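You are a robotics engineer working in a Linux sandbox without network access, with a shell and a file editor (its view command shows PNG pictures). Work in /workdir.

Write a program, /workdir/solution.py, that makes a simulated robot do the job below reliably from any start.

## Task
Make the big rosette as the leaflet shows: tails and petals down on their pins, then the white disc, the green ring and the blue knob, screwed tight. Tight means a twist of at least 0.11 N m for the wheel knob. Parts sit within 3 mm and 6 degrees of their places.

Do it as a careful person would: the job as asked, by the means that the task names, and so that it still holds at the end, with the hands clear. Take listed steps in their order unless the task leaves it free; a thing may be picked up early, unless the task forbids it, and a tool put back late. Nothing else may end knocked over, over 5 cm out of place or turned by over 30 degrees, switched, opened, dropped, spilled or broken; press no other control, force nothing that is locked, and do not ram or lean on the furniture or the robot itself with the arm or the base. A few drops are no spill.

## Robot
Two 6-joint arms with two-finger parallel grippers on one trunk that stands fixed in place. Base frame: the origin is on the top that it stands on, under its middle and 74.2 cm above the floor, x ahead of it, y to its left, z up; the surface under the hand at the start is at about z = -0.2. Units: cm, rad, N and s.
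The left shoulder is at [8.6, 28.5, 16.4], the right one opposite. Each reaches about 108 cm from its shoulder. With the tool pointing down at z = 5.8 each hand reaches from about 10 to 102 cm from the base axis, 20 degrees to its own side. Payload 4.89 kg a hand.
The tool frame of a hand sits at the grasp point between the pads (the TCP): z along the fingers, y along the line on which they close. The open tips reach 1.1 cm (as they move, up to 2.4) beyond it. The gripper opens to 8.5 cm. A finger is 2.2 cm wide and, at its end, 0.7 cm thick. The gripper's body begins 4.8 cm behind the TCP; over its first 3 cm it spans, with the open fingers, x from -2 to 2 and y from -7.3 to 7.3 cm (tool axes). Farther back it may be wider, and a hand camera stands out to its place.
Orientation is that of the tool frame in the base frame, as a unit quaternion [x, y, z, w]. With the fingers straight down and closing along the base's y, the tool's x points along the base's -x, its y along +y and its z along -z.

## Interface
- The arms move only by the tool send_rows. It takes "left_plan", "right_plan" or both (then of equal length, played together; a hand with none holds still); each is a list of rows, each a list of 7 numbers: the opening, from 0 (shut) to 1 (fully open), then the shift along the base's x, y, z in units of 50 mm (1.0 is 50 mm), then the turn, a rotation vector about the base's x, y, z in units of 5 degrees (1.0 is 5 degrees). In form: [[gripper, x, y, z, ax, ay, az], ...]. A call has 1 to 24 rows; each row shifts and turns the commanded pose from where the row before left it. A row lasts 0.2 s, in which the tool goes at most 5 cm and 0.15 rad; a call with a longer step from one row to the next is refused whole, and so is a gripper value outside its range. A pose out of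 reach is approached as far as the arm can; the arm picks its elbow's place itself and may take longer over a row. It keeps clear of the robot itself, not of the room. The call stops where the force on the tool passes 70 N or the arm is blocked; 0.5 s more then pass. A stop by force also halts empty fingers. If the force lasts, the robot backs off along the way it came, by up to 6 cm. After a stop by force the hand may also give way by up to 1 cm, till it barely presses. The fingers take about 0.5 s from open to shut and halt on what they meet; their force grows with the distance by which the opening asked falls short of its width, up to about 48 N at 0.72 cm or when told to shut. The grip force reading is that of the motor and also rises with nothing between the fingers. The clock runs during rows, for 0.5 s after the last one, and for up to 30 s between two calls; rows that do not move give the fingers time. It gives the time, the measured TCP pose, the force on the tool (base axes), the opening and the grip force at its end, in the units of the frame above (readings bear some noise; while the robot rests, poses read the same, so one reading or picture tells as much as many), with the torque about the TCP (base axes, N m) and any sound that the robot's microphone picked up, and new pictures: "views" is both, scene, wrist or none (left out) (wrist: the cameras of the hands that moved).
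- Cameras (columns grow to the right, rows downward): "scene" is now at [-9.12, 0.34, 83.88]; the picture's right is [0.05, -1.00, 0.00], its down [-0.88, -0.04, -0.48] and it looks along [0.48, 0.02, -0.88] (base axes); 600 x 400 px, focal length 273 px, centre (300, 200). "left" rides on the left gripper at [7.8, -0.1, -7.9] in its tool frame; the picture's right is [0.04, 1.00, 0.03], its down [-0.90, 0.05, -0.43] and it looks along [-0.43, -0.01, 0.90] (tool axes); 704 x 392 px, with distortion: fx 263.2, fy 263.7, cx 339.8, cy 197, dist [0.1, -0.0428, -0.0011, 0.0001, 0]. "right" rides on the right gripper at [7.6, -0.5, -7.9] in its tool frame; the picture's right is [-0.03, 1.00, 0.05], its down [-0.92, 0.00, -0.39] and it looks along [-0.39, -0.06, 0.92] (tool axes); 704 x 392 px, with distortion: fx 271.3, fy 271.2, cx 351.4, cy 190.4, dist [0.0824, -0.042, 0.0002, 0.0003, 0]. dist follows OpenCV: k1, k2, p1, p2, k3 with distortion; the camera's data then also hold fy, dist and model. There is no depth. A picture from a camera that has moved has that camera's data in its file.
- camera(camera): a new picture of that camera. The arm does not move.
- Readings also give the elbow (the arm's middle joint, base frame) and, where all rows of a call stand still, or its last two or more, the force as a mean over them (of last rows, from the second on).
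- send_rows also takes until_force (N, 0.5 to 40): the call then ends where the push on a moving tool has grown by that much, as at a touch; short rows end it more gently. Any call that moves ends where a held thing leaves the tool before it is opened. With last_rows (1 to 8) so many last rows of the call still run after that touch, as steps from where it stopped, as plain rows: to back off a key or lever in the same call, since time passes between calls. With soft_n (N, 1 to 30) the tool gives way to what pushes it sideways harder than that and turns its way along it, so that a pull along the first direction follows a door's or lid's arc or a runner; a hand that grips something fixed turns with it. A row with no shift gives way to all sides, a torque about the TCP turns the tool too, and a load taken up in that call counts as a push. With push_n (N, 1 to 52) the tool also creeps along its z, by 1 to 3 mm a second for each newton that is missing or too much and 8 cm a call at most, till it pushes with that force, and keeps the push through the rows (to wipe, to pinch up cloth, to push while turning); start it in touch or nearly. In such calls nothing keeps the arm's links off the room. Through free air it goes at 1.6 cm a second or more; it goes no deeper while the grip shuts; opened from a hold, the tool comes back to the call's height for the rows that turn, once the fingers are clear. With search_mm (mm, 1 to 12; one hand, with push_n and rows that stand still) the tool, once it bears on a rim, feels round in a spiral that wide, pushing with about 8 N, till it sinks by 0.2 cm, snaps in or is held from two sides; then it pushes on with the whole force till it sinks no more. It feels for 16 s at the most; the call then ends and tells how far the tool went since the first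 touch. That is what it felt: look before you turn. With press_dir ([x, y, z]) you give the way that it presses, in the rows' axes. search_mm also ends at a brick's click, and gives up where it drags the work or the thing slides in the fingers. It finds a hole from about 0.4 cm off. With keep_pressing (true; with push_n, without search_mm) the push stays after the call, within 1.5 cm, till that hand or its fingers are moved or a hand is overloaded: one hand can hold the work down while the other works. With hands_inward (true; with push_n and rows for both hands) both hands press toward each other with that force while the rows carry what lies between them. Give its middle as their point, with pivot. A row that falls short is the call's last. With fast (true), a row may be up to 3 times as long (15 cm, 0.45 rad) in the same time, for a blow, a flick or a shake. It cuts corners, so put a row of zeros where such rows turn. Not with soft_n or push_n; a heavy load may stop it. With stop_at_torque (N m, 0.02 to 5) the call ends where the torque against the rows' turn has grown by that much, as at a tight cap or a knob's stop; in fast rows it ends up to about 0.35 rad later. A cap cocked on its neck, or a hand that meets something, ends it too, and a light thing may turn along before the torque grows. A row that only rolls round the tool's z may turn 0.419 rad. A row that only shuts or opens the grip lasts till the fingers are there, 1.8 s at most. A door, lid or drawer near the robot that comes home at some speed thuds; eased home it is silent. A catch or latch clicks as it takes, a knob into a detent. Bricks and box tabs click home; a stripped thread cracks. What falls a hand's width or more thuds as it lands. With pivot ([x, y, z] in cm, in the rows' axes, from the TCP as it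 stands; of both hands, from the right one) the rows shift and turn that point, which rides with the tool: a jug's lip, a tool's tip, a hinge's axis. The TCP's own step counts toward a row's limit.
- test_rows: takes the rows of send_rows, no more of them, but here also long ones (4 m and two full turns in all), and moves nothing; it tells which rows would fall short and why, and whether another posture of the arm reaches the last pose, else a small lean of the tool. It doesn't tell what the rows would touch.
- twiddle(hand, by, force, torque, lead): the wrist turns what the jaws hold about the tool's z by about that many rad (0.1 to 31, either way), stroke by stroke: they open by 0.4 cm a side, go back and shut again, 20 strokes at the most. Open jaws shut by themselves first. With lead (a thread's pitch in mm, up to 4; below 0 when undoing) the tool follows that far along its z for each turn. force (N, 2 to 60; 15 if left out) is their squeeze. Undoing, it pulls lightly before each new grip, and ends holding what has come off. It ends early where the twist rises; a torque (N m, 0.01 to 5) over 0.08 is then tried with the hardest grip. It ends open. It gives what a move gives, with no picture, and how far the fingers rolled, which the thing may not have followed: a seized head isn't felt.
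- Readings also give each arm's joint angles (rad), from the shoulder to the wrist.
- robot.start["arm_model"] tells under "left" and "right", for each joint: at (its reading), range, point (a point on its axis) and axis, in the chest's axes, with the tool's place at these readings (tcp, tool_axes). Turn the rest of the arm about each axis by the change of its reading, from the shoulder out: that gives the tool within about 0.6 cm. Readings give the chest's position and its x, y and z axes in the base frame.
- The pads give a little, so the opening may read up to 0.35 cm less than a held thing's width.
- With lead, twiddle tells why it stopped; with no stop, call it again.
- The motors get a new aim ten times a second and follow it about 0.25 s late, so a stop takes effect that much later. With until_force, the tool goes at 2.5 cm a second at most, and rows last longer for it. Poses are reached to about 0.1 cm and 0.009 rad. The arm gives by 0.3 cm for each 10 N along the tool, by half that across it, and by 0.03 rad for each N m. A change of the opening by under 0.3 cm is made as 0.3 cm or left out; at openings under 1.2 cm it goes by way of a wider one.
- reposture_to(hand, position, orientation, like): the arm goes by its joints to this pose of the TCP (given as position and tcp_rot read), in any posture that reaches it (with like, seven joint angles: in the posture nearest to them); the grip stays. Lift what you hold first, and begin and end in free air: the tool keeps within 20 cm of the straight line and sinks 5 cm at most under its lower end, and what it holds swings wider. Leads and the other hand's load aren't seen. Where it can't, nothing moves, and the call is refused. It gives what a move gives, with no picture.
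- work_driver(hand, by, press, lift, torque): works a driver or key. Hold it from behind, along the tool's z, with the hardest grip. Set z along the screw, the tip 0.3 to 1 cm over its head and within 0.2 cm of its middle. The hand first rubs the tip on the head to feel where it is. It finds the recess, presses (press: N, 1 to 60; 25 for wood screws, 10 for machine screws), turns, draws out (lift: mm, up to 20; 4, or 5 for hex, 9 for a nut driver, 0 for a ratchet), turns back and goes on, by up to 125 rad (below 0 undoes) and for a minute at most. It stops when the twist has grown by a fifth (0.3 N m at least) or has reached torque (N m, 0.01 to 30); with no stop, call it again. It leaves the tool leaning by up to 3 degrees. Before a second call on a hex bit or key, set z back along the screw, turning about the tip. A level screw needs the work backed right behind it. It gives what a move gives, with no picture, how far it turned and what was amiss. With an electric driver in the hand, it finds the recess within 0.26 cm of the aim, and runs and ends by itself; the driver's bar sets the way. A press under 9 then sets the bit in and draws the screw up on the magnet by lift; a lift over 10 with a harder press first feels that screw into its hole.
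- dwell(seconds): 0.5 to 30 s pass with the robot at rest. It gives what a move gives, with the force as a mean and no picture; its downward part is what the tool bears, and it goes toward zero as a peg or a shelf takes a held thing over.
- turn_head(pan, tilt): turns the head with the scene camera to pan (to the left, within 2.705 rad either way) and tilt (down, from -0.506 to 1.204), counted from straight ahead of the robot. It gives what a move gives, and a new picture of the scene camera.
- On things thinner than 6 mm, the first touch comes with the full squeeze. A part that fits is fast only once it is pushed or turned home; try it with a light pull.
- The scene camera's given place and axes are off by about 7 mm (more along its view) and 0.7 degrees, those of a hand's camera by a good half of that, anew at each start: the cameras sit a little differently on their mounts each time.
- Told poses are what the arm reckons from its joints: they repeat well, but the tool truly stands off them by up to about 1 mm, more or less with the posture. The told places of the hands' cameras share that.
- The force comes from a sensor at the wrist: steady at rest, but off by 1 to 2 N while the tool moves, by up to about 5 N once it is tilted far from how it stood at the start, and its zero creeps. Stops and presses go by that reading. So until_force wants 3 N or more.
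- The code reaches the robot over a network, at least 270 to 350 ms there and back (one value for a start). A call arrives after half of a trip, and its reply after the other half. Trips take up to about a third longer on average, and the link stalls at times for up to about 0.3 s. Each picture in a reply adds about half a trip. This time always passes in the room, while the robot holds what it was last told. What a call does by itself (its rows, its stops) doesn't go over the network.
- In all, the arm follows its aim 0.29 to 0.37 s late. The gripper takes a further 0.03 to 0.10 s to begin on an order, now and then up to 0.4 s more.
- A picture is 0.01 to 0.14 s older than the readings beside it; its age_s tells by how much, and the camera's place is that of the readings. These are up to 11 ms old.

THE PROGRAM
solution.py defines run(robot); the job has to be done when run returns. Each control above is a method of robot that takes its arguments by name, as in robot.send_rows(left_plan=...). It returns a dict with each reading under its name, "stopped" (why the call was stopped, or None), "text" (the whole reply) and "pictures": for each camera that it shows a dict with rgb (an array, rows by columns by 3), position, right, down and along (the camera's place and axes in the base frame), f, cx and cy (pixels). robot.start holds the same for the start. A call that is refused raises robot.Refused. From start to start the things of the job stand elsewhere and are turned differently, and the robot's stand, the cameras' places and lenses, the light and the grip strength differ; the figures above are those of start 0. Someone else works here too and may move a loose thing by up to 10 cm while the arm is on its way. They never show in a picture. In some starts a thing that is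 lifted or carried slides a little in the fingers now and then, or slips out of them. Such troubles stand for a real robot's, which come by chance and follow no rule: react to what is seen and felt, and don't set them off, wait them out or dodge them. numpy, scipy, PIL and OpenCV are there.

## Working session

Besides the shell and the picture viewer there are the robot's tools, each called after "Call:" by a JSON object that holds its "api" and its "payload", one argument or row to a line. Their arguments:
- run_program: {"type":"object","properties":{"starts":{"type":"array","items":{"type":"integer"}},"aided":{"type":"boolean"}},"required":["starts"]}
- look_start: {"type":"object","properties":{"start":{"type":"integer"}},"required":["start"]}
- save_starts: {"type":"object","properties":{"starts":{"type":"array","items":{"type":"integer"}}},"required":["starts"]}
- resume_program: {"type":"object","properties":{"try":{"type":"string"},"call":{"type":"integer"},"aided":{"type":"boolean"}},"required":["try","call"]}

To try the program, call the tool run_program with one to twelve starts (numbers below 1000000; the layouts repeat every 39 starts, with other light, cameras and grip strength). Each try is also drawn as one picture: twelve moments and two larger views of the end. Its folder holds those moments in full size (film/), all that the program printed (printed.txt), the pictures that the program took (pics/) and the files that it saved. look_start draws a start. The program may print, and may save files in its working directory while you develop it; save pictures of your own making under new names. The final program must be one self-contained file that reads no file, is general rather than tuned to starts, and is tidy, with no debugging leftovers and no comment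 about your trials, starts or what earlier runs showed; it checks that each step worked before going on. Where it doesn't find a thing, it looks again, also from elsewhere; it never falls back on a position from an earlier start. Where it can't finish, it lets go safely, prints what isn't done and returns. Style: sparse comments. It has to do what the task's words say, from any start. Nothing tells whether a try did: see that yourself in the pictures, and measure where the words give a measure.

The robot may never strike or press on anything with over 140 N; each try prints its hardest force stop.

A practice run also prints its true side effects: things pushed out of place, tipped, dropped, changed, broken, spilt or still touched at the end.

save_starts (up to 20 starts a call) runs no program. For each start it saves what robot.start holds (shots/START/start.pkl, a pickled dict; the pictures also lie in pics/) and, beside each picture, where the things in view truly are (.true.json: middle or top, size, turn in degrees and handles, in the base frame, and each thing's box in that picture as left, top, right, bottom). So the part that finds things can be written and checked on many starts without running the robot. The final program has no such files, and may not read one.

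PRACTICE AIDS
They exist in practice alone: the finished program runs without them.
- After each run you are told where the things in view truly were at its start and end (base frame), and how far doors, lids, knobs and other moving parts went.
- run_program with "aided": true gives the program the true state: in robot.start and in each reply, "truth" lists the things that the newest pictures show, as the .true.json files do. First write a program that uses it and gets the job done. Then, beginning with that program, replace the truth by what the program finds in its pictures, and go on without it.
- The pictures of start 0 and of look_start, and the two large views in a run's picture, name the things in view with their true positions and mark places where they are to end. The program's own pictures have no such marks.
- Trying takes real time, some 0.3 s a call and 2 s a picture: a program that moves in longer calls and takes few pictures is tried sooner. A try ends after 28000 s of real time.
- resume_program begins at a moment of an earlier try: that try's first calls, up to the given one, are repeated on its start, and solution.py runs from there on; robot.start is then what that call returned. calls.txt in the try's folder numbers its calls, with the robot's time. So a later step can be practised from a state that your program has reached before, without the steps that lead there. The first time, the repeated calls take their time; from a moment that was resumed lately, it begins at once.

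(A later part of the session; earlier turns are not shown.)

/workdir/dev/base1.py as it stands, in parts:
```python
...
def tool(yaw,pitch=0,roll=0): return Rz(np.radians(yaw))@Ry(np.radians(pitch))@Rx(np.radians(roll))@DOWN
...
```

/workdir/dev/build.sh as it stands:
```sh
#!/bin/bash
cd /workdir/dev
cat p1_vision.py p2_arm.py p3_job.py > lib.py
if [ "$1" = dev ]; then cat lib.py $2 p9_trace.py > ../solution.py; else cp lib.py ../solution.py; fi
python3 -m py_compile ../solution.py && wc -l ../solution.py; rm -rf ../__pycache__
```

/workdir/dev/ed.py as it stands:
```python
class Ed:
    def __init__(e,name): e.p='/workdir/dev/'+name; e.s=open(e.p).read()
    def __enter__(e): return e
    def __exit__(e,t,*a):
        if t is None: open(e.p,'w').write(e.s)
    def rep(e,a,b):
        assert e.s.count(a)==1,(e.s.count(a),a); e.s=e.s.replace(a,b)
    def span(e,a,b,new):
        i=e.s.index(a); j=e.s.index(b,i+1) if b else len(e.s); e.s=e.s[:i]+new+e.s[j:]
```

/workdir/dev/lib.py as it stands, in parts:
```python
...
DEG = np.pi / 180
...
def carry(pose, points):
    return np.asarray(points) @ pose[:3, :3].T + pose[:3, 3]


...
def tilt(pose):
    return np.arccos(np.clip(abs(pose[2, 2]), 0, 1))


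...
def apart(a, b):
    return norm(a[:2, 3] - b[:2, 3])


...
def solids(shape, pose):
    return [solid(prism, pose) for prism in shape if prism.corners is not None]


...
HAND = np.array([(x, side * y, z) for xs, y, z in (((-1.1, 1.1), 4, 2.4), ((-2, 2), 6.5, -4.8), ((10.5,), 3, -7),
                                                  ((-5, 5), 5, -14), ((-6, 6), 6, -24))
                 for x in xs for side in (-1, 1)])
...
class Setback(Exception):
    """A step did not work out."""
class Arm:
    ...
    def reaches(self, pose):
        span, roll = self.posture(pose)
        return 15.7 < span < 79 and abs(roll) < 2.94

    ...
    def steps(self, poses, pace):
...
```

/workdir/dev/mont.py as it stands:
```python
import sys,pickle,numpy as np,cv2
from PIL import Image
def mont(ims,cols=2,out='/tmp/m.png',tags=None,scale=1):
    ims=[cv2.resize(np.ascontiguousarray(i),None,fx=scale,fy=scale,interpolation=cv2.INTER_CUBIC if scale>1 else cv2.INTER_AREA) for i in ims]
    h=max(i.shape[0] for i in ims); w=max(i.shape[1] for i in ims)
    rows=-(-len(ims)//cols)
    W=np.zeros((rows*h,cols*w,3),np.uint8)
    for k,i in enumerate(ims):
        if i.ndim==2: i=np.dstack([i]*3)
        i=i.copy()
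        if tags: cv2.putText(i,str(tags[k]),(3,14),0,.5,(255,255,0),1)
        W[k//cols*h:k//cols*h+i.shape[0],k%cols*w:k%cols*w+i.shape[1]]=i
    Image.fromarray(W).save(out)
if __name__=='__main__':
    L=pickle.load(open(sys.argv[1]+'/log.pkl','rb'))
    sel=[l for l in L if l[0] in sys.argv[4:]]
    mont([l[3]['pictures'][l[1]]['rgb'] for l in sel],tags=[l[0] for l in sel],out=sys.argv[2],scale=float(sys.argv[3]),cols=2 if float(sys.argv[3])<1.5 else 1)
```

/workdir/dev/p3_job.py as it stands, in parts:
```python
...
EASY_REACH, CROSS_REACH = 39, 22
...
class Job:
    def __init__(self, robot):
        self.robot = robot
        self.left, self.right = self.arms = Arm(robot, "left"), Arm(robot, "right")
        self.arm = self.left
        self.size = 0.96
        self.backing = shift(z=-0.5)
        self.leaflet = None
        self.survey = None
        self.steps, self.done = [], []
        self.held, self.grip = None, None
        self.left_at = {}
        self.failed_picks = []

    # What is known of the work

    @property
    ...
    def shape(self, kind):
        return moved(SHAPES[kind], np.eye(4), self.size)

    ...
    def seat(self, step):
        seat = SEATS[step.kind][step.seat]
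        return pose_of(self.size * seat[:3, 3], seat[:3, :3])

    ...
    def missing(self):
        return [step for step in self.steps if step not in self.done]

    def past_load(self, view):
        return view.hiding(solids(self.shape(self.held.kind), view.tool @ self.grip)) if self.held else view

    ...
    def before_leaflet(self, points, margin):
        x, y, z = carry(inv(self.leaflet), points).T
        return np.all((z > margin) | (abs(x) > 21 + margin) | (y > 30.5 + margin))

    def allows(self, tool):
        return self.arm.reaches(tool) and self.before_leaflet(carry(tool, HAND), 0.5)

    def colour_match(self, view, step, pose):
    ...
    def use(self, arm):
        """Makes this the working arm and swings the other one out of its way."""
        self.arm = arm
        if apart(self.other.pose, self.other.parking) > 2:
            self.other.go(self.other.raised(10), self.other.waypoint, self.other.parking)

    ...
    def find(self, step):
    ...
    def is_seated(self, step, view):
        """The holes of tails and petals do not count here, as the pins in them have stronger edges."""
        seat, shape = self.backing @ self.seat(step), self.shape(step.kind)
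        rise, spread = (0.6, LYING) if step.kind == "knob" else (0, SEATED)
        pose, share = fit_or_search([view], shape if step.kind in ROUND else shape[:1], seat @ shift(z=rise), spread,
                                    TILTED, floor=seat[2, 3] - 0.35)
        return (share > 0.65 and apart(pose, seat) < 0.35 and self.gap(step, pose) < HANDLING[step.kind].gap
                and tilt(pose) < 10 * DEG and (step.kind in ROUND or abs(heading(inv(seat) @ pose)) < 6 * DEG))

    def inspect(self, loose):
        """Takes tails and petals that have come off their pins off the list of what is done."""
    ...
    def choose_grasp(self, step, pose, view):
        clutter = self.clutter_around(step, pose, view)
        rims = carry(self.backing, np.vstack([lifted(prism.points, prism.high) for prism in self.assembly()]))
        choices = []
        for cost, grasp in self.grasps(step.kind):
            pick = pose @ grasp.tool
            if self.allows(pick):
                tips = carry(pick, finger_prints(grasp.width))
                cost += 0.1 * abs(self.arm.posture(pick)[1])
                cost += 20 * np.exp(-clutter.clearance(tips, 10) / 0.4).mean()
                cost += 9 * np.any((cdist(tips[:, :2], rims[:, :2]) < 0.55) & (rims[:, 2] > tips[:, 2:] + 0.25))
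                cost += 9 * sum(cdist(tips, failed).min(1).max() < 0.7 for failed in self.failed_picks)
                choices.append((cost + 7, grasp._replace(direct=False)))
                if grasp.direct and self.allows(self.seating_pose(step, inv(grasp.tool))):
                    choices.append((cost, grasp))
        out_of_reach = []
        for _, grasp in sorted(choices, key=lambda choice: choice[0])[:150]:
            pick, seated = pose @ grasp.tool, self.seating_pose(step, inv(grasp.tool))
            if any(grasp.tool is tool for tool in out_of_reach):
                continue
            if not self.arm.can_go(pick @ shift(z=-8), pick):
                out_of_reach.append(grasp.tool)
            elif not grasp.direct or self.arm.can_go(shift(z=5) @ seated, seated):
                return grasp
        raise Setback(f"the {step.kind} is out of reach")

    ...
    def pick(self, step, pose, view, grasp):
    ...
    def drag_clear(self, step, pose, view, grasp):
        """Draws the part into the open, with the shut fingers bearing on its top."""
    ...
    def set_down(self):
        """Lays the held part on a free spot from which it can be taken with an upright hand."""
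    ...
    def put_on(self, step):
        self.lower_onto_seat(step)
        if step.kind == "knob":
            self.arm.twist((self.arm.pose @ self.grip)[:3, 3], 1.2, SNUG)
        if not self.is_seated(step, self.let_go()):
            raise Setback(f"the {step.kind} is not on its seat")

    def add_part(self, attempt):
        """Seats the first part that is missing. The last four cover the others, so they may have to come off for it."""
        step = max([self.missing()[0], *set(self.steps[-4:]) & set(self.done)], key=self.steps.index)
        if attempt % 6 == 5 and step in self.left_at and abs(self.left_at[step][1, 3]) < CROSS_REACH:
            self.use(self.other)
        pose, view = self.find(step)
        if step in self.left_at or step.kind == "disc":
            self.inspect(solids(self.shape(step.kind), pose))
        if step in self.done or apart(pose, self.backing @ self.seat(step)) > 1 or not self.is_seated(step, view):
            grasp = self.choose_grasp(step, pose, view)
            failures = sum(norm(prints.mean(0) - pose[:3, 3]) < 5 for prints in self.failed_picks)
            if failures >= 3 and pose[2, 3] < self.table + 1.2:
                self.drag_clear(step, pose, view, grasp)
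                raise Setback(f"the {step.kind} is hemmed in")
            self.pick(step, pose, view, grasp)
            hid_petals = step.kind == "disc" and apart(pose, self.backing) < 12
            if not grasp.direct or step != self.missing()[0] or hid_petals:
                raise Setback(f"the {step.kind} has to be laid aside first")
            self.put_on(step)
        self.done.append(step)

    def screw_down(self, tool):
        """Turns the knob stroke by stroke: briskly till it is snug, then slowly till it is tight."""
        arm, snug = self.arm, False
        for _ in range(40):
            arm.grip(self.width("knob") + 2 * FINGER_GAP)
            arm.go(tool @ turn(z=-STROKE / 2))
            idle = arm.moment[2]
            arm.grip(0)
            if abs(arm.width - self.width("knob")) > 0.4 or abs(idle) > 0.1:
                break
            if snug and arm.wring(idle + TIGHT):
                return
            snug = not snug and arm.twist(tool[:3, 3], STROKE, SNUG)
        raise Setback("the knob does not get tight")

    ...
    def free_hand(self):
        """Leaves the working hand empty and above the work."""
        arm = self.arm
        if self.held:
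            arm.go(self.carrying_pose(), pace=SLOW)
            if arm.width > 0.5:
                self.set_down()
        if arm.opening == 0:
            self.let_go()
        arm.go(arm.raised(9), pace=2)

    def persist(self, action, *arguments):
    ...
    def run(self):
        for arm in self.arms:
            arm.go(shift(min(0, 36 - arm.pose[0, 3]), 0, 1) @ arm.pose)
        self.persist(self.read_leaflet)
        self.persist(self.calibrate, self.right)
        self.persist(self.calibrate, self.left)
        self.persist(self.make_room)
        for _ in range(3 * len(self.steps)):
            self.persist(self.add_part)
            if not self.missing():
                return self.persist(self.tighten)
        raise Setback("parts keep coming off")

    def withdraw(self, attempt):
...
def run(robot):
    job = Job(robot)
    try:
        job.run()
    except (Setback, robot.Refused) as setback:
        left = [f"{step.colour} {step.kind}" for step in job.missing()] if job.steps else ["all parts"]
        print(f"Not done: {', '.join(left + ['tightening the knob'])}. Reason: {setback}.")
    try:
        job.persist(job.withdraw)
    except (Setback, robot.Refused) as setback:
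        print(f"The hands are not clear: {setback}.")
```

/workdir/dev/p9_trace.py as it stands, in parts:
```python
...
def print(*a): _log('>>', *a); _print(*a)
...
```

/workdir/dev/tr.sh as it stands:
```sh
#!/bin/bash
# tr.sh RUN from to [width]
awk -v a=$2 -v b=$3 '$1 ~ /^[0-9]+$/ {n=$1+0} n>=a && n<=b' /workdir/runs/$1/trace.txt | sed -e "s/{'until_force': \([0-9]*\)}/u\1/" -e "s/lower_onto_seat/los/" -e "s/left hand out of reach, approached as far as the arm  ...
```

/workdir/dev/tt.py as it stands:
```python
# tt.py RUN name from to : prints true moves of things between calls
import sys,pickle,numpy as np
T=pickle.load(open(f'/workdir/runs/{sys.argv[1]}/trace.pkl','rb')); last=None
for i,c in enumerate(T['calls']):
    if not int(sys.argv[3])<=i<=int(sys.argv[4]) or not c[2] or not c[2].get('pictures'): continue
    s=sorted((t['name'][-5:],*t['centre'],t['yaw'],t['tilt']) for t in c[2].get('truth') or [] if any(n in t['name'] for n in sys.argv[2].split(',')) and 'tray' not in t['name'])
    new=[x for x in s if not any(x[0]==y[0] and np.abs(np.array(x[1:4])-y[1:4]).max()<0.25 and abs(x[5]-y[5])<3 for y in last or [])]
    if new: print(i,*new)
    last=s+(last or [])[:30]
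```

View /tmp/m.png

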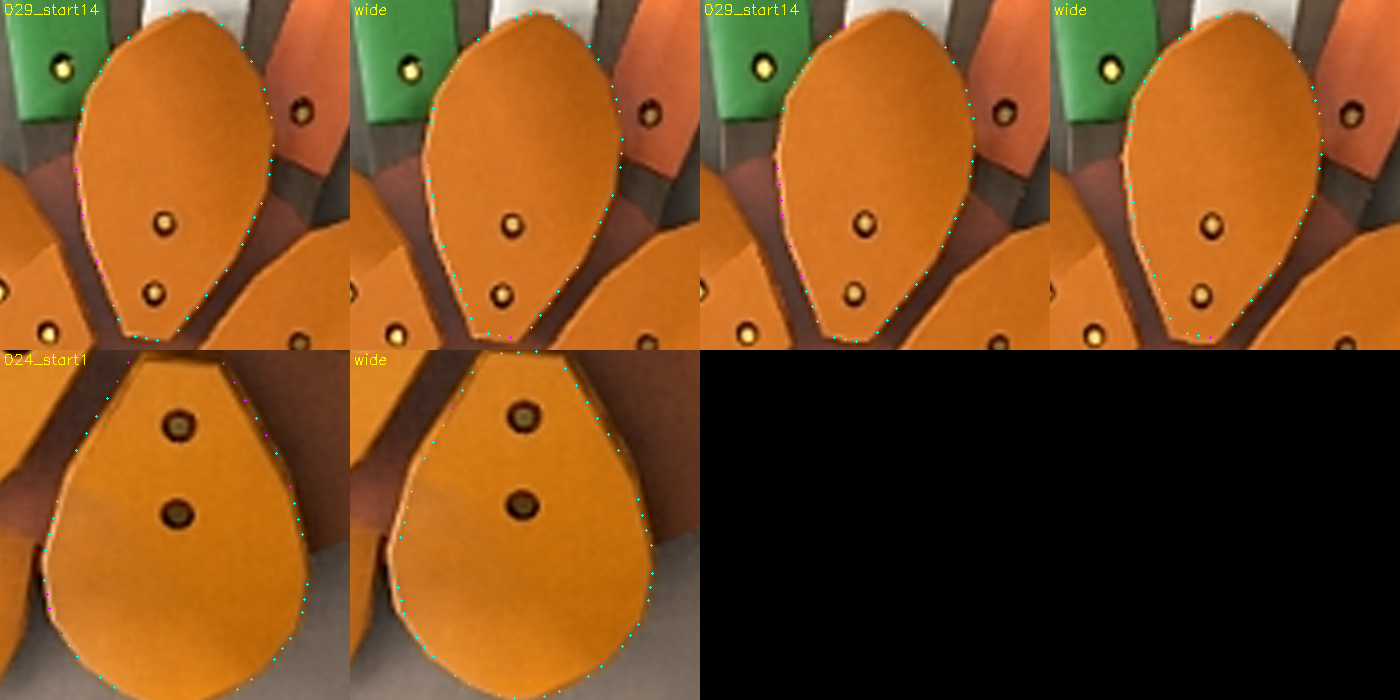

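```bash
cd /workdir/dev; python3 - <<'E'
from ed import Ed
with Ed('p3_job.py') as e:
    e.rep("and tilt(pose) < 10 * DEG and","and tilt(pose) < 12 * DEG and")
    e.rep('''        self.failed_picks = []

''','''        self.failed_picks = []
        self.shaken = False

''')
    e.rep('''        """Seats the first part that is missing. The last four cover the others, so they may have to come off for it."""
        step = max([self.missing()[0], *set(self.steps[-4:]) & set(self.done)], key=self.steps.index)
''','''        """Seats the first part that is missing. The last petal, the disc and the ring may have to come off for it."""
        step = max([self.missing()[0], *set(self.steps[-4:]) & set(self.done)], key=self.steps.index)
''')
    e.rep('''        if step in self.left_at or step.kind == "disc":
            self.inspect(solids(self.shape(step.kind), pose))
''','''        if self.shaken:
            self.inspect(solids(self.shape(step.kind), pose))
            self.shaken = attempt > 0
''')
    e.rep('''            if arm.width > 0.5:
                self.set_down()
''','''            if arm.width > 0.5:
                self.set_down()
            else:
                self.shaken = True
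''')
    e.rep('''            if not self.missing():
                return self.persist(self.tighten)
        raise Setback("parts keep coming off")
''','''            if self.steps[-1] in self.done:
                self.persist(self.tighten)
                self.tight = True
                break
        if self.missing():
            raise Setback("parts have come off again")
''')
    e.rep('''        self.shaken = False
''','''        self.shaken, self.tight = False, False
''')
    e.rep('''        print(f"Not done: {', '.join(left + ['tightening the knob'])}. Reason: {setback}.")''','''        left += [] if job.tight else ["tightening the knob"]
        print(f"Not done: {', '.join(left)}. Reason: {setback}.")''')
E
sed -i 's/^SEED = .*/SEED = 1/' p4_drop.py; ./build.sh dev p4_drop.py
```

```text
1343 ../solution.py
```

Call:
{"api": "run_program", "payload": {
  "starts": [16,17,18],
  "aided": true
}}

```text
start 16: the program ran to its end; ended at 2458 s after 1029 calls; force stops 0; side effects: none; picture: runs/031_start16/film.png
truly, at the start (base frame, cm): rosette backing middle [31.8, 3.4, 2.0], turned 26.0 degrees; rosette petal middle [28.5, -22.5, 1.1], turned -95.0 degrees; rosette petal middle [28.5, -34.7, 1.1], turned -94.0 degrees; rosette petal middle [36.8, -23.2, 1.1], turned -95.0 degrees; rosette petal middle [35.9, -32.9, 1.1], turned -124.0 degrees; rosette petal middle [44.8, -23.1, 1.1], turned 103.0 degrees; rosette petal middle [45.1, -34.1, 1.1], turned 88.0 degrees; rosette tail middle [34.6, 39.2, 1.1], turned 167.0 degrees; rosette tail middle [33.3, 33.7, 1.1], turned 167.0 degrees; rosette tail middle [32.1, 28.2, 1.1], turned 167.0 degrees; rosette disc middle [45.1, 31.5, 0.8], turned -12.0 degrees; rosette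 ring middle [41.9, 21.4, 0.5], turned 144.0 degrees; wheel knob middle [29.9, 18.8, 0.7], turned 37.0 degrees; big rosette leaflet middle [64.0, -0.5, 12.8], turned -96.0 degrees; petal tray middle [36.4, -29.1, 0.3], turned -95.0 degrees; rosette parts tray middle [38.7, 28.5, 0.3], turned -103.0 degrees
truly, at the end (base frame, cm): rosette backing middle [31.6, 3.8, 2.0], turned 28.0 degrees; rosette petal middle [32.7, 11.1, 1.5], turned 57.0 degrees; rosette petal middle [35.0, 6.6, 1.5], turned -2.0 degrees; rosette petal middle [27.6, 11.4, 1.5], turned 117.0 degrees; rosette petal middle [32.3, 2.3, 1.5], turned -64.0 degrees; rosette petal middle [27.4, 2.5, 1.5], turned -118.0 degrees; rosette petal middle [24.8, 7.1, 1.5], turned 175.0 degrees; rosette tail middle [31.8, -4.8, 0.7], turned -76.0 degrees; rosette tail middle [35.4, -3.4, 0.7], turned -62.0 degrees; rosette tail middle [38.6, -1.1, 0.7], turned -48.0 degrees; rosette disc middle [29.9, 6.9, 2.7], turned -153.0 degrees; rosette ring middle [29.9, 7.0, 2.9], turned 12.0 degrees; wheel knob middle [29.9, 6.9, 4.1], turned 99.0 degrees; rosette parts tray middle [37.2, 28.8, 0.3], turned -102.0 degrees; petal tray middle [36.4, -29.1, 0.3], turned -95.0 degrees; big rosette leaflet middle [64.0, -0.5, 12.8], turned -96.0 degrees
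@ 132 the tail has to be laid aside first
@ 195 the petal has to be laid aside first
@ 256 the petal has to be laid aside first
@ 417 the petal has to be laid aside first
@ 459 the petal has to be laid aside first
@ 546 the disc has to be laid aside first
@ 565 the fingers have missed
@ 587 the left arm is held up
@ 606 the fingers have missed
@ 622 the fingers have missed
@ 640 the petal has to be laid aside first
@ 683 the petal has to be laid aside first
@ 724 the petal has to be laid aside first
calls 1029 cpu 84

start 17: the program ran to its end; ended at 326 s after 162 calls; force stops 0; side effects: none; picture: runs/031_start17/film.png
truly, at the start (base frame, cm): rosette backing middle [38.1, 8.6, 1.6], turned -99.0 degrees; rosette petal middle [28.3, -16.6, 0.9], turned -95.0 degrees; rosette petal middle [27.4, -27.6, 0.9], turned -95.0 degrees; rosette petal middle [36.7, -17.3, 0.9], turned -81.0 degrees; rosette petal middle [35.8, -28.4, 0.9], turned -95.0 degrees; rosette petal middle [45.1, -18.1, 0.9], turned 85.0 degrees; rosette petal middle [44.7, -28.0, 0.9], turned -115.0 degrees; rosette tail middle [39.7, 48.2, 0.8], turned 162.0 degrees; rosette tail middle [39.3, 42.1, 0.8], turned -6.0 degrees; rosette tail middle [34.8, 37.8, 0.8], turned -26.0 degrees; rosette disc middle [51.3, 42.5, 0.5], turned 159.0 degrees; rosette ring middle [44.9, 27.7, 0.2], turned -14.0 degrees; wheel knob middle [35.4, 28.9, 0.4], turned 114.0 degrees; petal tray middle [36.2, -22.9, 0.0], turned -95.0 degrees; rosette parts tray middle [43.0, 36.8, 0.0], turned -108.0 degrees; big rosette leaflet middle [64.8, 6.2, 12.5], turned -97.0 degrees
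truly, at the end (base frame, cm): rosette backing middle [39.0, 8.7, 1.6], turned -82.0 degrees; rosette petal middle [28.3, -18.0, 0.9], turned -97.0 degrees; rosette petal middle [27.0, -29.0, 0.9], turned -97.0 degrees; rosette petal middle [36.7, -19.0, 0.9], turned -83.0 degrees; rosette petal middle [35.4, -30.0, 0.9], turned -97.0 degrees; rosette petal middle [44.4, -29.9, 0.9], turned -116.0 degrees; rosette tail middle [41.9, 9.9, 1.9], turned -170.0 degrees; rosette tail middle [31.1, 7.5, 0.4], turned -170.0 degrees; rosette tail middle [34.8, 37.9, 0.8], turned -26.0 degrees; rosette disc middle [51.3, 42.5, 0.5], turned 159.0 degrees; rosette ring middle [44.9, 27.7, 0.2], turned -14.0 degrees; wheel knob middle [35.4, 28.9, 0.4], turned 114.0 degrees; petal tray middle [36.0, -24.6, 0.0], turned -97.0 degrees; white t-shirt middle [36.4, -47.0, 2.3], its own corners (two of the hem, then the upper outer ends) [[28.4, -46.6, -0.6], [35.7, -46.6, -0.6], [40.1, -57.3, -0.7], [31.8, -38.8, -0.7]], the middle of its top edge [44.4, -50.2, -0.3], 20% lying open; big rosette leaflet middle [64.8, 6.2, 12.5], turned -97.0 degrees
@ 92 the fingers have missed
@ 104 the left arm is held up
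@ 106 the left arm is held up
@ 108 the left arm is held up
@ 110 the left arm is held up
@ 112 the left arm is held up
@ 114 the left arm is held up
@ 116 the left arm is held up
@ 118 the left arm is held up
@ 120 the left arm is held up
@ 122 the left arm is held up
@ 124 the left arm is held up
@ 126 the left arm is held up
@ 128 the left arm is held up
@ 130 the left arm is held up
Not done: orange tail, green tail, orange petal, orange petal, orange petal, orange petal, orange petal, orange petal, white disc, green ring, blue knob, tightening the knob. Reason: the left arm is held up.
@ 132 the left arm is held up
@ 134 the left arm is held up
@ 136 the left arm is held up
@ 138 the left arm is held up
@ 140 the left arm is held up
@ 142 the left arm is held up
@ 144 the left arm is held up
@ 146 the left arm is held up
@ 148 the left arm is held up
@ 150 the left arm is held up
@ 152 the left arm is held up
@ 154 the left arm is held up
@ 156 the left arm is held up
@ 158 the left arm is held up
@ 160 the left arm is held up
@ 162 the left arm is held up
The hands are not clear: the left arm is held up.
calls 162 cpu 12

start 18: the program ran to its end; ended at 582 s after 245 calls; force stops 0; side effects: none; picture: runs/031_start18/film.png
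truly, at the start (base frame, cm): rosette backing middle [33.2, 5.0, 1.6], turned 87.0 degrees; rosette petal middle [26.1, -20.2, 0.9], turned -91.0 degrees; rosette petal middle [25.2, -30.2, 0.9], turned -105.0 degrees; rosette petal middle [35.0, -21.2, 0.9], turned -125.0 degrees; rosette petal middle [33.9, -29.9, 0.9], turned 59.0 degrees; rosette petal middle [43.0, -22.3, 0.9], turned -82.0 degrees; rosette petal middle [43.9, -30.0, 0.9], turned 95.0 degrees; rosette tail middle [27.2, 38.7, 0.9], turned -174.0 degrees; rosette tail middle [28.8, 43.3, 0.9], turned 172.0 degrees; rosette tail middle [25.9, 33.2, 0.9], turned -10.0 degrees; rosette disc middle [39.9, 40.0, 0.5], turned 82.0 degrees; rosette ring middle [36.5, 25.2, 0.2], turned 71.0 degrees; wheel knob middle [24.8, 27.2, 0.4], turned 161.0 degrees; big rosette leaflet middle [60.6, 8.9, 12.5], turned -88.0 degrees; petal tray middle [34.6, -25.5, 0.0], turned -91.0 degrees; rosette parts tray middle [33.4, 33.4, 0.1], turned -98.0 degrees
truly, at the end (base frame, cm): rosette backing middle [33.2, 5.0, 1.6], turned 87.0 degrees; rosette petal middle [26.1, -20.2, 0.9], turned -91.0 degrees; rosette petal middle [25.2, -30.2, 0.9], turned -105.0 degrees; rosette petal middle [35.0, -21.2, 0.9], turned -125.0 degrees; rosette petal middle [33.9, -29.9, 0.9], turned 59.0 degrees; rosette petal middle [43.0, -22.3, 0.9], turned -82.0 degrees; rosette petal middle [43.9, -30.0, 0.9], turned 95.0 degrees; rosette tail middle [24.2, 44.5, 0.6], turned 173.0 degrees; rosette tail middle [26.3, 46.6, 0.6], turned 173.0 degrees; rosette tail middle [23.1, 38.1, 0.9], turned -9.0 degrees; rosette disc middle [36.9, 45.1, 0.5], turned 82.0 degrees; rosette ring middle [33.8, 30.4, 0.2], turned 72.0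 degrees; wheel knob middle [22.1, 32.1, 0.4], turned 162.0 degrees; rosette parts tray middle [30.6, 38.5, 0.1], turned -97.0 degrees; white t-shirt middle [39.6, -50.6, 2.4], its own corners (two of the hem, then the upper outer ends) [[31.7, -51.1, -0.6], [38.9, -50.2, -0.6], [44.7, -60.3, -0.6], [34.0, -43.0, -0.6]], the middle of its top edge [48.0, -52.7, -0.3], 20% lying open; petal tray middle [34.6, -25.5, 0.0], turned -91.0 degrees
@ 51 the left arm is held up
@ 66 something is in the way of the fingers
@ 78 something is in the way of the fingers
@ 88 something is in the way of the fingers
@ 100 the tail is hemmed in
@ 117 something is in the way of the fingers
@ 127 something is in the way of the fingers
@ 139 something is in the way of the fingers
@ 151 the tail is hemmed in
@ 165 something is in the way of the fingers
@ 177 something is in the way of the fingers
@ 189 something is in the way of the fingers
@ 201 the tail is hemmed in
@ 215 something is in the way of the fingers
@ 228 something is in the way of the fingers
@ 242 something is in the way of the fingers
Not done: white tail, orange tail, green tail, orange petal, orange petal, orange petal, orange petal, orange petal, orange petal, white disc, green ring, blue knob, tightening the knob. Reason: something is in the way of the fingers.
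calls 245 cpu 23
```

```bash
cd /workdir/dev; ./tr.sh 031_start17 76 108 200 | grep -v "can_go\|inspect"; python3 tt.py 031_start17 tail,backing 70 110 | cut -c1-200
```

```text
76 t189 line_up/look/grip l  p [40.37,9.78,7.98] w 0.0 F [0.0,0.1,0.1] M [-0.01,0.01,0.0] 
DROP tail [([41.6,9.7,1.6],169.0,155)]
77 t191 free_hand l u10 p [40.37,9.78,7.98] w 0.0 F [-0.2,0.0,0.1] M [0.0,-0.03,0.0] 
78 t193 free_hand/let_go/grip l  p [40.37,9.78,7.98] w 2.02 F [-0.2,0.2,0.2] M [-0.03,-0.02,0.01] 
79 t196 free_hand/let_go/look l u10 p [40.34,9.78,11.95] w 2.02 F [0.2,-0.2,0.4] M [0.03,0.02,0.01] 
80 t197 free_hand l  p [40.34,9.78,11.94] w 2.02 F [0.3,-0.2,0.5] M [0.02,0.03,0.01] 
81 t200 guesses/look_over/look l  p [46.44,9.34,19.05] w 2.02 F [-0.8,-0.5,0.4] M [0.06,-0.11,0.0] 
82 t202 find/look_over/look l  p [46.76,9.51,13.99] w 2.02 F [-0.3,-0.4,0.6] M [0.07,-0.03,0.02] 
   fit 210 find/locate [82] share 0.70 at [41.64,9.43,0.93] yaw 169.2 tilt 3.8 d [0.02,0.12,0.11] [0.0,0.0,0.7]
   WIDE 213 share 0.93 at [41.73,9.74,0.88] d [-0.01,-0.21,0.09] [-22.5,1.3,0.9]
   fit 223 find/track_backing [82] share 0.99 at [41.5,8.12,-0.83] yaw 171.6 tilt 0.0 d [0.02,-0.0,0.02] [-0.0,0.0,-0.1]
86 t208 pick l  p [39.16,6.82,10.88] w 3.1 F [0.3,-0.3,0.5] M [0.01,0.07,0.07] 
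87 t211 pick/look l u10 p [40.11,8.06,6.64] w 3.1 F [0.1,-0.2,0.3] M [0.01,0.02,0.06] 
   fit 226 pick/locate [82,87] share 0.87 at [41.66,9.77,1.11] yaw 168.7 tilt 18.9 d [0.07,-0.09,0.21] [-0.0,-0.1,-0.6]
89 t213 pick/take l u10 p [40.33,8.51,5.28] w 3.1 F [0.1,-0.3,0.1] M [0.05,0.03,0.06] 
90 t215 pick/take/settle l  p [40.35,8.62,5.28] w 3.1 F [0.4,-0.5,0.2] M [0.06,0.07,0.07] 
91 t218 pick/take/feel l u4 p [40.74,9.07,3.77] w 3.1 F [-0.2,-0.4,0.5] M [0.0,0.01,0.03] {STOP row 9 (left'}
92 t220 pick/take/grip l  p [40.96,8.85,5.12] w 0.86 F [1.6,1.2,34.9] M [0.18,0.08,0.0] 
!! SETBACK the fingers have missed
93 t223 free_hand/let_go/grip l  p [40.9,8.85,5.19] w 2.05 F [0.8,0.0,-0.4] M [0.02,0.11,0.05] 
94 t226 free_hand/let_go/look l u10 p [39.88,7.97,7.49] w 2.05 F [0.7,0.6,-0.7] M [-0.05,0.1,0.04] 
95 t228 free_hand/let_go/look l u10 p [40.08,7.75,8.97] w 2.05 F [0.1,-0.6,-0.7] M [0.11,0.0,0.05] 
96 t230 free_hand l  p [40.08,7.75,8.96] w 2.05 F [0.1,-0.5,-0.7] M [0.09,0.01,0.04] 
97 t232 guesses/look_over/look l  p [46.39,9.25,19.05] w 2.05 F [0.0,-0.7,0.2] M [0.09,0.0,0.0] 
98 t235 find/look_over/look l  p [46.77,11.25,13.98] w 2.05 F [-0.1,-0.1,0.5] M [0.02,-0.03,0.03] 
   fit 267 find/locate [98] share 0.47 at [41.91,11.24,1.33] yaw -170.1 tilt 2.8 d [-0.22,0.05,-0.54] [0.0,-0.0,0.0]
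   WIDE 279 share 0.73 at [40.32,10.05,2.43] d [1.59,0.94,0.48] [-77.1,2.8,-1.6]
   fit 280 find/track_backing [98] share 0.21 at [41.43,8.18,-0.84] yaw 169.5 tilt 0.0 d [0.09,-0.08,-0.0] [0.0,-0.0,-2.0]
   WIDE 281 share 0.96 at [42.34,9.13,-0.84] d [-0.66,-1.15,0.0] [-0.0,0.0,16.6]
102 t246 pick l  p [40.51,-0.07,5.27] w 3.13 F [0.8,0.7,-1.6] M [0.23,0.1,0.25] 
103 t247 pick l  p [40.66,-0.41,4.73] w 3.13 F [0.5,0.2,-1.7] M [0.29,0.09,0.21] 
104 t250 pick/look l u10 p [40.19,2.87,4.12] w 3.13 F [0.8,2.4,1.5] M [0.14,0.06,0.31] {STOP row 4 (left'}
!! SETBACK the left arm is held up
105 t253 free_hand l  p [41.78,-10.08,7.07] w 3.13 F [1.0,0.3,-1.8] M [0.31,0.11,0.26] {'OOR': 'row 8 (row 8: joint 3 at its end (1 is at the shoulder); short by 1.4 cm and 0.0 rad)'}
106 t254 free_hand l  p [41.78,-10.06,7.06] w 3.13 F [0.9,0.2,-1.8] M [0.31,0.11,0.26] {'OOR': 'row 1 (row 1: joint 3 at its end (1 is at the shoulder); short by 1.7 cm and 0.0 rad)'}
!! SETBACK the left arm is held up
107 t255 free_hand l  p [41.78,-10.06,7.06] w 3.13 F [1.2,0.2,-1.8] M [0.32,0.12,0.3] {'OOR': 'row 1 (row 1: joint 3 at its end (1 is at the shoulder); short by 1.8 cm and 0.0 rad)'}
108 t256 free_hand l  p [41.75,-10.16,7.04] w 3.13 F [1.3,-0.2,-1.9] M [0.34,0.11,0.29] {'OOR': 'row 1 (row 1: joint 3 at its end (1 is at the shoulder); short by 1.8 cm and 0.0 rad)'}
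!! SETBACK the left arm is held up
73 (' tail', 30.2, 9.8, 0.4, 171.0, 0) (' tail', 34.8, 37.9, 0.8, -26.0, 0) (' tail', 39.6, 48.2, 5.9, 163.0, 4) ('cking', 38.1, 8.6, 1.6, -99.0, 0)
79 (' tail', 41.6, 9.7, 1.6, 169.0, 155)
94 (' tail', 31.1, 7.4, 0.4, -170.0, 0) (' tail', 41.9, 9.8, 1.9, -170.0, 90) ('cking', 39.0, 8.7, 1.6, -82.0, 0)
```

```bash
cd /workdir/dev; python3 tt.py 031_start18 tail 1 245 | cut -c1-200; ./tr.sh 031_start18 47 101 180 | grep -v "can_go\|inspect\|free_hand\|settle"
```

```text
4 (' tail', 25.9, 33.2, 0.9, -10.0, 0) (' tail', 27.2, 38.7, 0.9, -174.0, 0) (' tail', 28.8, 43.3, 0.9, 172.0, 0)
51 (' tail', 29.3, 41.5, 0.6, 176.0, 23)
91 (' tail', 27.2, 38.7, 0.9, -176.0, 9)
102 (' tail', 24.8, 34.8, 0.9, -10.0, 0) (' tail', 26.1, 40.2, 0.9, -175.0, 0) (' tail', 28.2, 43.2, 0.6, 175.0, 24)
120 (' tail', 26.1, 40.4, 0.9, -177.0, 22)
153 (' tail', 23.7, 36.3, 0.9, -9.0, 0) (' tail', 25.0, 42.1, 0.8, -179.0, 22) (' tail', 27.0, 44.8, 0.6, 176.0, 25)
203 (' tail', 23.1, 38.1, 0.9, -9.0, 0) (' tail', 24.2, 44.4, 0.6, 175.0, 26) (' tail', 26.3, 46.6, 0.6, 175.0, 24)
47 t111 pick/take l u10 p [26.84,43.57,5.05] w 3.17 F [-0.6,-1.8,-0.2] M [0.26,-0.08,-0.06] 
49 t115 pick/take/feel l u4 p [26.53,43.55,3.3] w 3.17 F [-0.8,-1.5,0.1] M [0.21,-0.13,-0.06] 
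50 t116 pick/take/grip l  p [26.53,43.55,3.32] w 2.23 F [-0.8,-1.6,0.1] M [0.26,-0.14,-0.06] 
51 t120 pick/look l u10 p [27.57,43.44,8.32] w 0.0 F [-0.4,-0.3,0.1] M [0.05,-0.06,-0.04] {STOP row 5 (left hand): the held thing left the tool; the commanded pose is now the measu
!! SETBACK the left arm is held up
56 t133 guesses/look_over/look l  p [32.9,43.23,17.16] w 1.99 F [-0.3,-1.0,0.4] M [0.17,-0.06,-0.02] 
57 t136 guesses/look_over/look l  p [34.78,43.15,19.11] w 1.99 F [-0.5,-0.6,0.1] M [0.08,-0.08,0.0] 
58 t139 find/look_over/look l  p [34.35,41.57,14.04] w 1.99 F [-0.6,-1.2,0.1] M [0.17,-0.1,0.0] 
   fit 116 find/locate [58] share 0.94 at [29.27,41.59,0.4] yaw 175.8 tilt 18.0 d [0.03,-0.01,0.0] [-0.0,-0.0,0.0]
61 t146 pick l  p [32.69,38.12,10.66] w 3.08 F [-0.5,-1.5,0.6] M [0.19,-0.07,-0.04] 
62 t147 pick l  p [29.68,38.23,10.36] w 3.08 F [-0.5,-1.2,0.0] M [0.18,-0.07,-0.04] 
63 t150 pick/look l u10 p [29.35,39.74,6.24] w 3.08 F [-0.1,-1.0,0.1] M [0.14,-0.03,-0.03] 
   fit 117 pick/locate [58,63] share 0.94 at [29.32,41.57,0.2] yaw 176.0 tilt 18.0 d [-0.05,0.07,-0.18] [-0.0,0.0,0.2]
65 t152 pick/take l u10 p [29.23,40.15,4.42] w 3.08 F [-0.9,-1.3,0.7] M [0.16,-0.16,-0.06] 
66 t154 pick/take/feel l u4 p [29.2,40.26,4.23] w 3.08 F [-0.2,-0.4,1.4] M [0.06,-0.07,-0.02] {STOP row 3 (left'}
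!! SETBACK something is in the way of the fingers
68 t162 guesses/look_over/look l  p [34.0,42.39,17.67] w 3.08 F [0.1,-0.8,0.6] M [0.11,0.0,-0.01] 
69 t164 guesses/look_over/look l  p [34.79,43.17,19.01] w 3.08 F [-0.5,-1.5,0.2] M [0.22,-0.09,-0.01] 
70 t166 find/look_over/look l  p [34.28,41.66,14.03] w 3.08 F [0.4,-0.4,0.3] M [0.06,0.05,0.02] 
   fit 158 find/locate [70] share 0.98 at [29.29,41.62,0.41] yaw 175.9 tilt 18.2 d [0.01,-0.0,-0.01] [-0.0,-0.0,-0.1]
73 t173 pick l  p [32.8,38.24,10.92] w 3.08 F [-0.3,-0.3,0.0] M [0.06,-0.05,-0.02] 
74 t175 pick l  p [29.13,38.28,10.54] w 3.08 F [-1.1,-0.7,0.9] M [0.07,-0.17,-0.07] 
75 t178 pick/look l u10 p [28.68,39.76,6.19] w 3.08 F [-1.6,-1.2,1.3] M [0.12,-0.24,-0.1] 
   fit 159 pick/locate [70,75] share 0.95 at [29.32,41.57,0.23] yaw 176.1 tilt 18.2 d [-0.04,0.1,-0.16] [-0.0,0.0,0.2]
77 t180 pick/take l u10 p [28.58,40.27,4.45] w 3.08 F [-0.5,-1.5,2.0] M [0.14,-0.11,-0.04] 
78 t182 pick/take/feel l u4 p [28.6,40.37,4.23] w 3.08 F [-0.1,-1.5,2.2] M [0.13,-0.12,-0.05] {STOP row 3 (left'}
!! SETBACK something is in the way of the fingers
80 t189 guesses/look_over/look l  p [33.48,42.03,16.86] w 3.08 F [-0.2,-1.0,0.1] M [0.15,-0.04,-0.03] 
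81 t192 guesses/look_over/look l  p [34.86,43.14,19.0] w 3.08 F [0.1,-0.3,0.2] M [0.06,0.01,-0.01] 
82 t194 find/look_over/look l  p [34.28,41.67,14.02] w 3.08 F [0.1,-0.5,0.7] M [0.09,0.01,0.01] 
   fit 200 find/locate [82] share 0.96 at [29.3,41.61,0.36] yaw 176.1 tilt 18.5 d [0.01,0.02,-0.01] [-0.0,-0.0,-0.0]
84 t200 pick l  p [33.03,37.91,10.26] w 3.08 F [-0.2,-0.6,1.1] M [0.05,-0.02,0.0] 
85 t203 pick/look l u10 p [33.04,39.4,6.06] w 3.08 F [-0.9,-0.7,0.9] M [0.06,-0.13,-0.04] 
   fit 201 pick/locate [82,85] share 0.95 at [29.33,41.58,0.23] yaw 176.2 tilt 18.6 d [-0.03,0.07,-0.11] [-0.0,0.0,0.2]
87 t206 pick/take l u10 p [33.16,39.96,4.42] w 3.08 F [-0.2,-1.2,1.9] M [0.08,-0.05,-0.01] 
88 t207 pick/take/feel l u4 p [33.18,40.05,4.07] w 3.08 F [-0.6,-0.8,1.0] M [0.06,-0.09,-0.04] {STOP row 4 (left'}
!! SETBACK something is in the way of the fingers
90 t215 guesses/look_over/look l  p [34.83,43.1,19.05] w 3.08 F [-0.5,-0.8,0.3] M [0.11,-0.08,-0.01] 
91 t216 guesses/look_over/look l  p [34.84,43.1,19.05] w 3.08 F [-0.6,-0.7,0.2] M [0.1,-0.09,0.0] 
92 t219 find/look_over/look l  p [34.22,41.7,13.97] w 3.08 F [1.0,0.0,0.1] M [0.01,0.13,-0.01] 
   fit 242 find/locate [92] share 0.95 at [29.3,41.65,0.41] yaw 176.2 tilt 17.7 d [-0.01,-0.01,-0.01] [-0.0,-0.0,-0.1]
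95 t226 drag_clear l  p [30.89,38.32,10.32] w 0.0 F [-0.3,-1.3,0.5] M [0.18,-0.05,-0.06] 
96 t227 drag_clear l  p [30.9,38.38,10.35] w 0.0 F [-1.0,-1.4,0.8] M [0.18,-0.16,-0.11] 
97 t230 drag_clear l u10 p [29.72,40.12,4.82] w 0.0 F [-0.8,-1.0,0.8] M [0.11,-0.13,-0.08] 
98 t233 drag_clear/feel l u4 p [29.78,40.13,3.23] w 0.0 F [-0.2,-1.7,1.2] M [0.19,-0.08,-0.07] {STOP row 10 (lef'}
99 t237 drag_clear l {'push_n': 4,'press_dir': [0,0,-1]} p [28.29,42.15,3.37] w 0.0 F [0.9,-2.0,3.8] M [0.14,-0.19,-0.11] 
100 t239 drag_clear l  p [29.36,40.26,8.88] w 0.0 F [-1.4,-2.1,0.5] M [0.28,-0.2,-0.16] 
!! SETBACK the tail is hemmed in
```

```bash
cd /workdir/dev; python3 tv.py 031_start18 1 0 p58 p63 p92 p203
```

```text
(no output)
```

View /tmp/m.png

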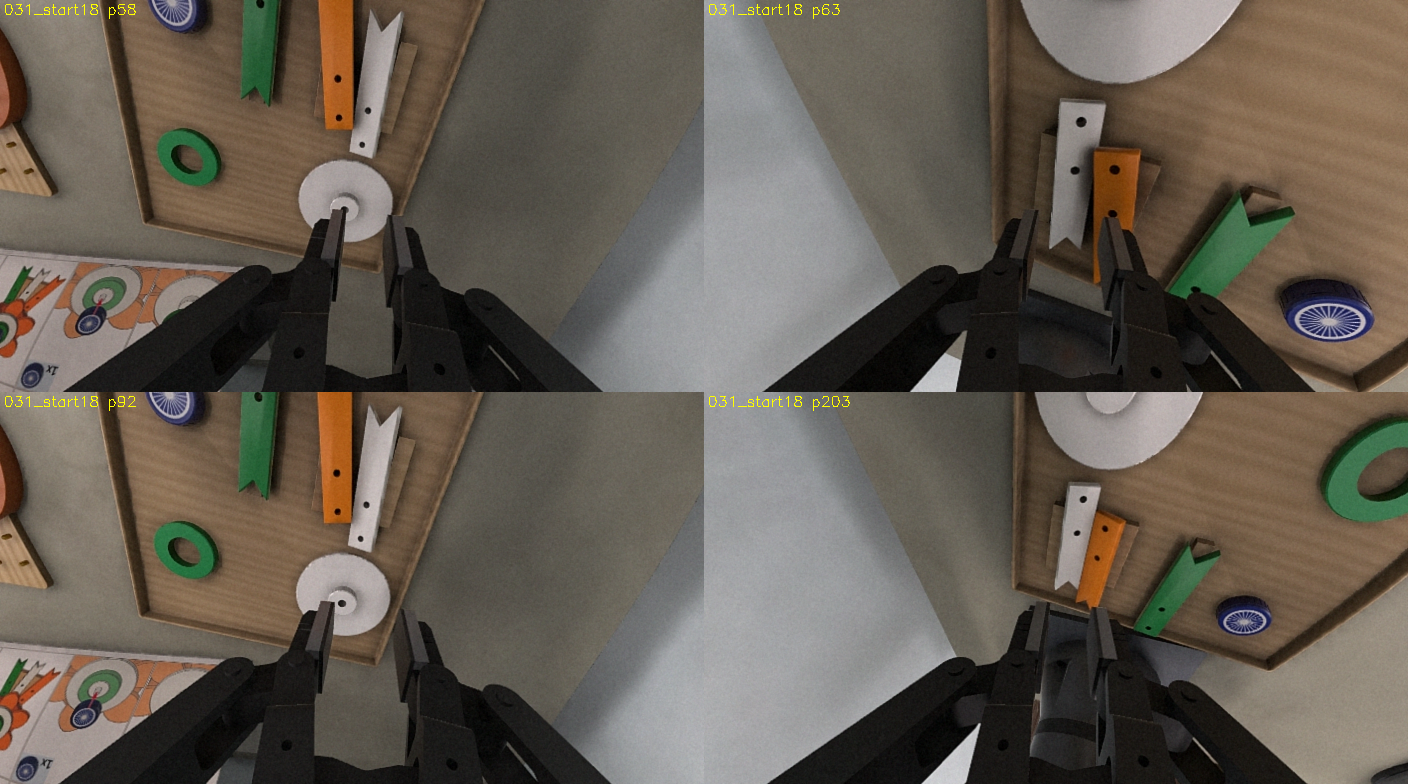

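```bash
cd /workdir/runs; for d in 0[12]*_* 03*; do [ -f $d/trace.txt ] || continue; n=$(grep -c "take/grip" $d/trace.txt); s=$(grep "left the tool" $d/trace.txt | awk '{print $1":"$3}' | tr '\n' ' '); echo -n "$d($n) $s| "; done; echo
```

```text
016_start2(12) | 016_start3(13) | 016_start6(14) | 019_start2(16) 94:lower_onto_seat/line_up/look | 019_start3(15) | 019_start6(16) 57:lower_onto_seat/line_up/look | 022_start1(7) | 022_start3(4) | 022_start4(29) 243:free_hand 302:pick/take/grip | 022_start5(7) | 024_start1(31) | 024_start3(11) | 024_start5(55) | 024_start8(27) | 025_start0(14) | 025_start10(16) | 025_start11(17) | 025_start12(29) | 025_start7(15) | 025_start9(16) | 029_start10(15) | 029_start11(15) | 029_start12(15) | 029_start13(15) | 029_start14(17) 53:lower_onto_seat/line_up/look 267:pick/look | 029_start15(14) | 030_start1(30) | 030_start3(28) 171:pick/take/grip | 030_start5(32) | 031_start16(38) 565:pick/take/grip 587:pick/look | 031_start17(3) | 031_start18(1) 51:pick/look | 
```

```bash
cd /workdir/dev; python3 - <<'E'
from ed import Ed
with Ed('p3_job.py') as e:
    e.rep('''    def past_load(self, view):''','''    def due(self):
        missing = self.missing()
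        return [step for step in missing if step.kind == missing[0].kind]

    def is_near_work(self, point):
        return norm(point - carry(self.backing, (4, 0, 0))) < 17

    def past_load(self, view):''')
    e.rep('''        return self.arm.reaches(tool) and self.before_leaflet(carry(tool, HAND), 0.5)
''','''        upright = tilt(tool) < 50 * DEG and abs(tool[2, 1]) < 0.55
        return upright and self.arm.reaches(tool) and self.before_leaflet(carry(tool, HAND), 0.5)
''')
    e.rep('''                cost += 9 * np.any((cdist(tips[:, :2], rims[:, :2]) < 0.55) & (rims[:, 2] > tips[:, 2:] + 0.25))
''','''                cost += 16 * np.max((cdist(tips[:, :2], rims[:, :2]) < 0.55) * (rims[:, 2] - tips[:, 2:] - 0.1))
''')
    e.span('    def add_part(self, attempt):','    def screw_down(self, tool):','''    def next_step(self):
        """Where a part is hemmed in on its tray, its neighbours go first. What covers a seat has to come off."""
        due = self.due()
        failures = sum(not self.is_near_work(prints[0]) for prints in self.failed_picks)
        covering = [step for step in self.steps[-4:] if step in self.done and step.kind != due[0].kind]
        return covering[-1] if covering else due[failures // 2 % len(due)]

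    def add_part(self, attempt):
        step = self.next_step()
        if attempt % 6 == 5 and step in self.left_at and abs(self.left_at[step][1, 3]) < CROSS_REACH:
            self.use(self.other)
        pose, view = self.find(step)
        if self.shaken:
            self.inspect(solids(self.shape(step.kind), pose))
            self.shaken = attempt > 0
        if step in self.done or apart(pose, self.backing @ self.seat(step)) > 1 or not self.is_seated(step, view):
            grasp = self.choose_grasp(step, pose, view)
            failures = sum(norm(prints.mean(0) - pose[:3, 3]) < 5 for prints in self.failed_picks)
            if failures >= 3 and pose[2, 3] < self.table + 1.2 and self.is_near_work(pose[:3, 3]):
                self.drag_clear(step, pose, view, grasp)
                raise Setback(f"the {step.kind} is hemmed in")
            self.pick(step, pose, view, grasp)
            hid_petals = step.kind == "disc" and apart(pose, self.backing) < 12
            if not grasp.direct or step not in self.due() or hid_petals:
                raise Setback(f"the {step.kind} has to be laid aside first")
            self.put_on(step)
        self.done.append(step)

''')
E
./build.sh dev; grep -n "call 5[0-2]\|^5[0-2]" ../runs/031_start18/calls.txt | cut -c1-100
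```

```text
1330 ../solution.py
50:50 116.5 s send_rows
51:51 119.5 s send_rows
52:52 121.0 s send_rows
```

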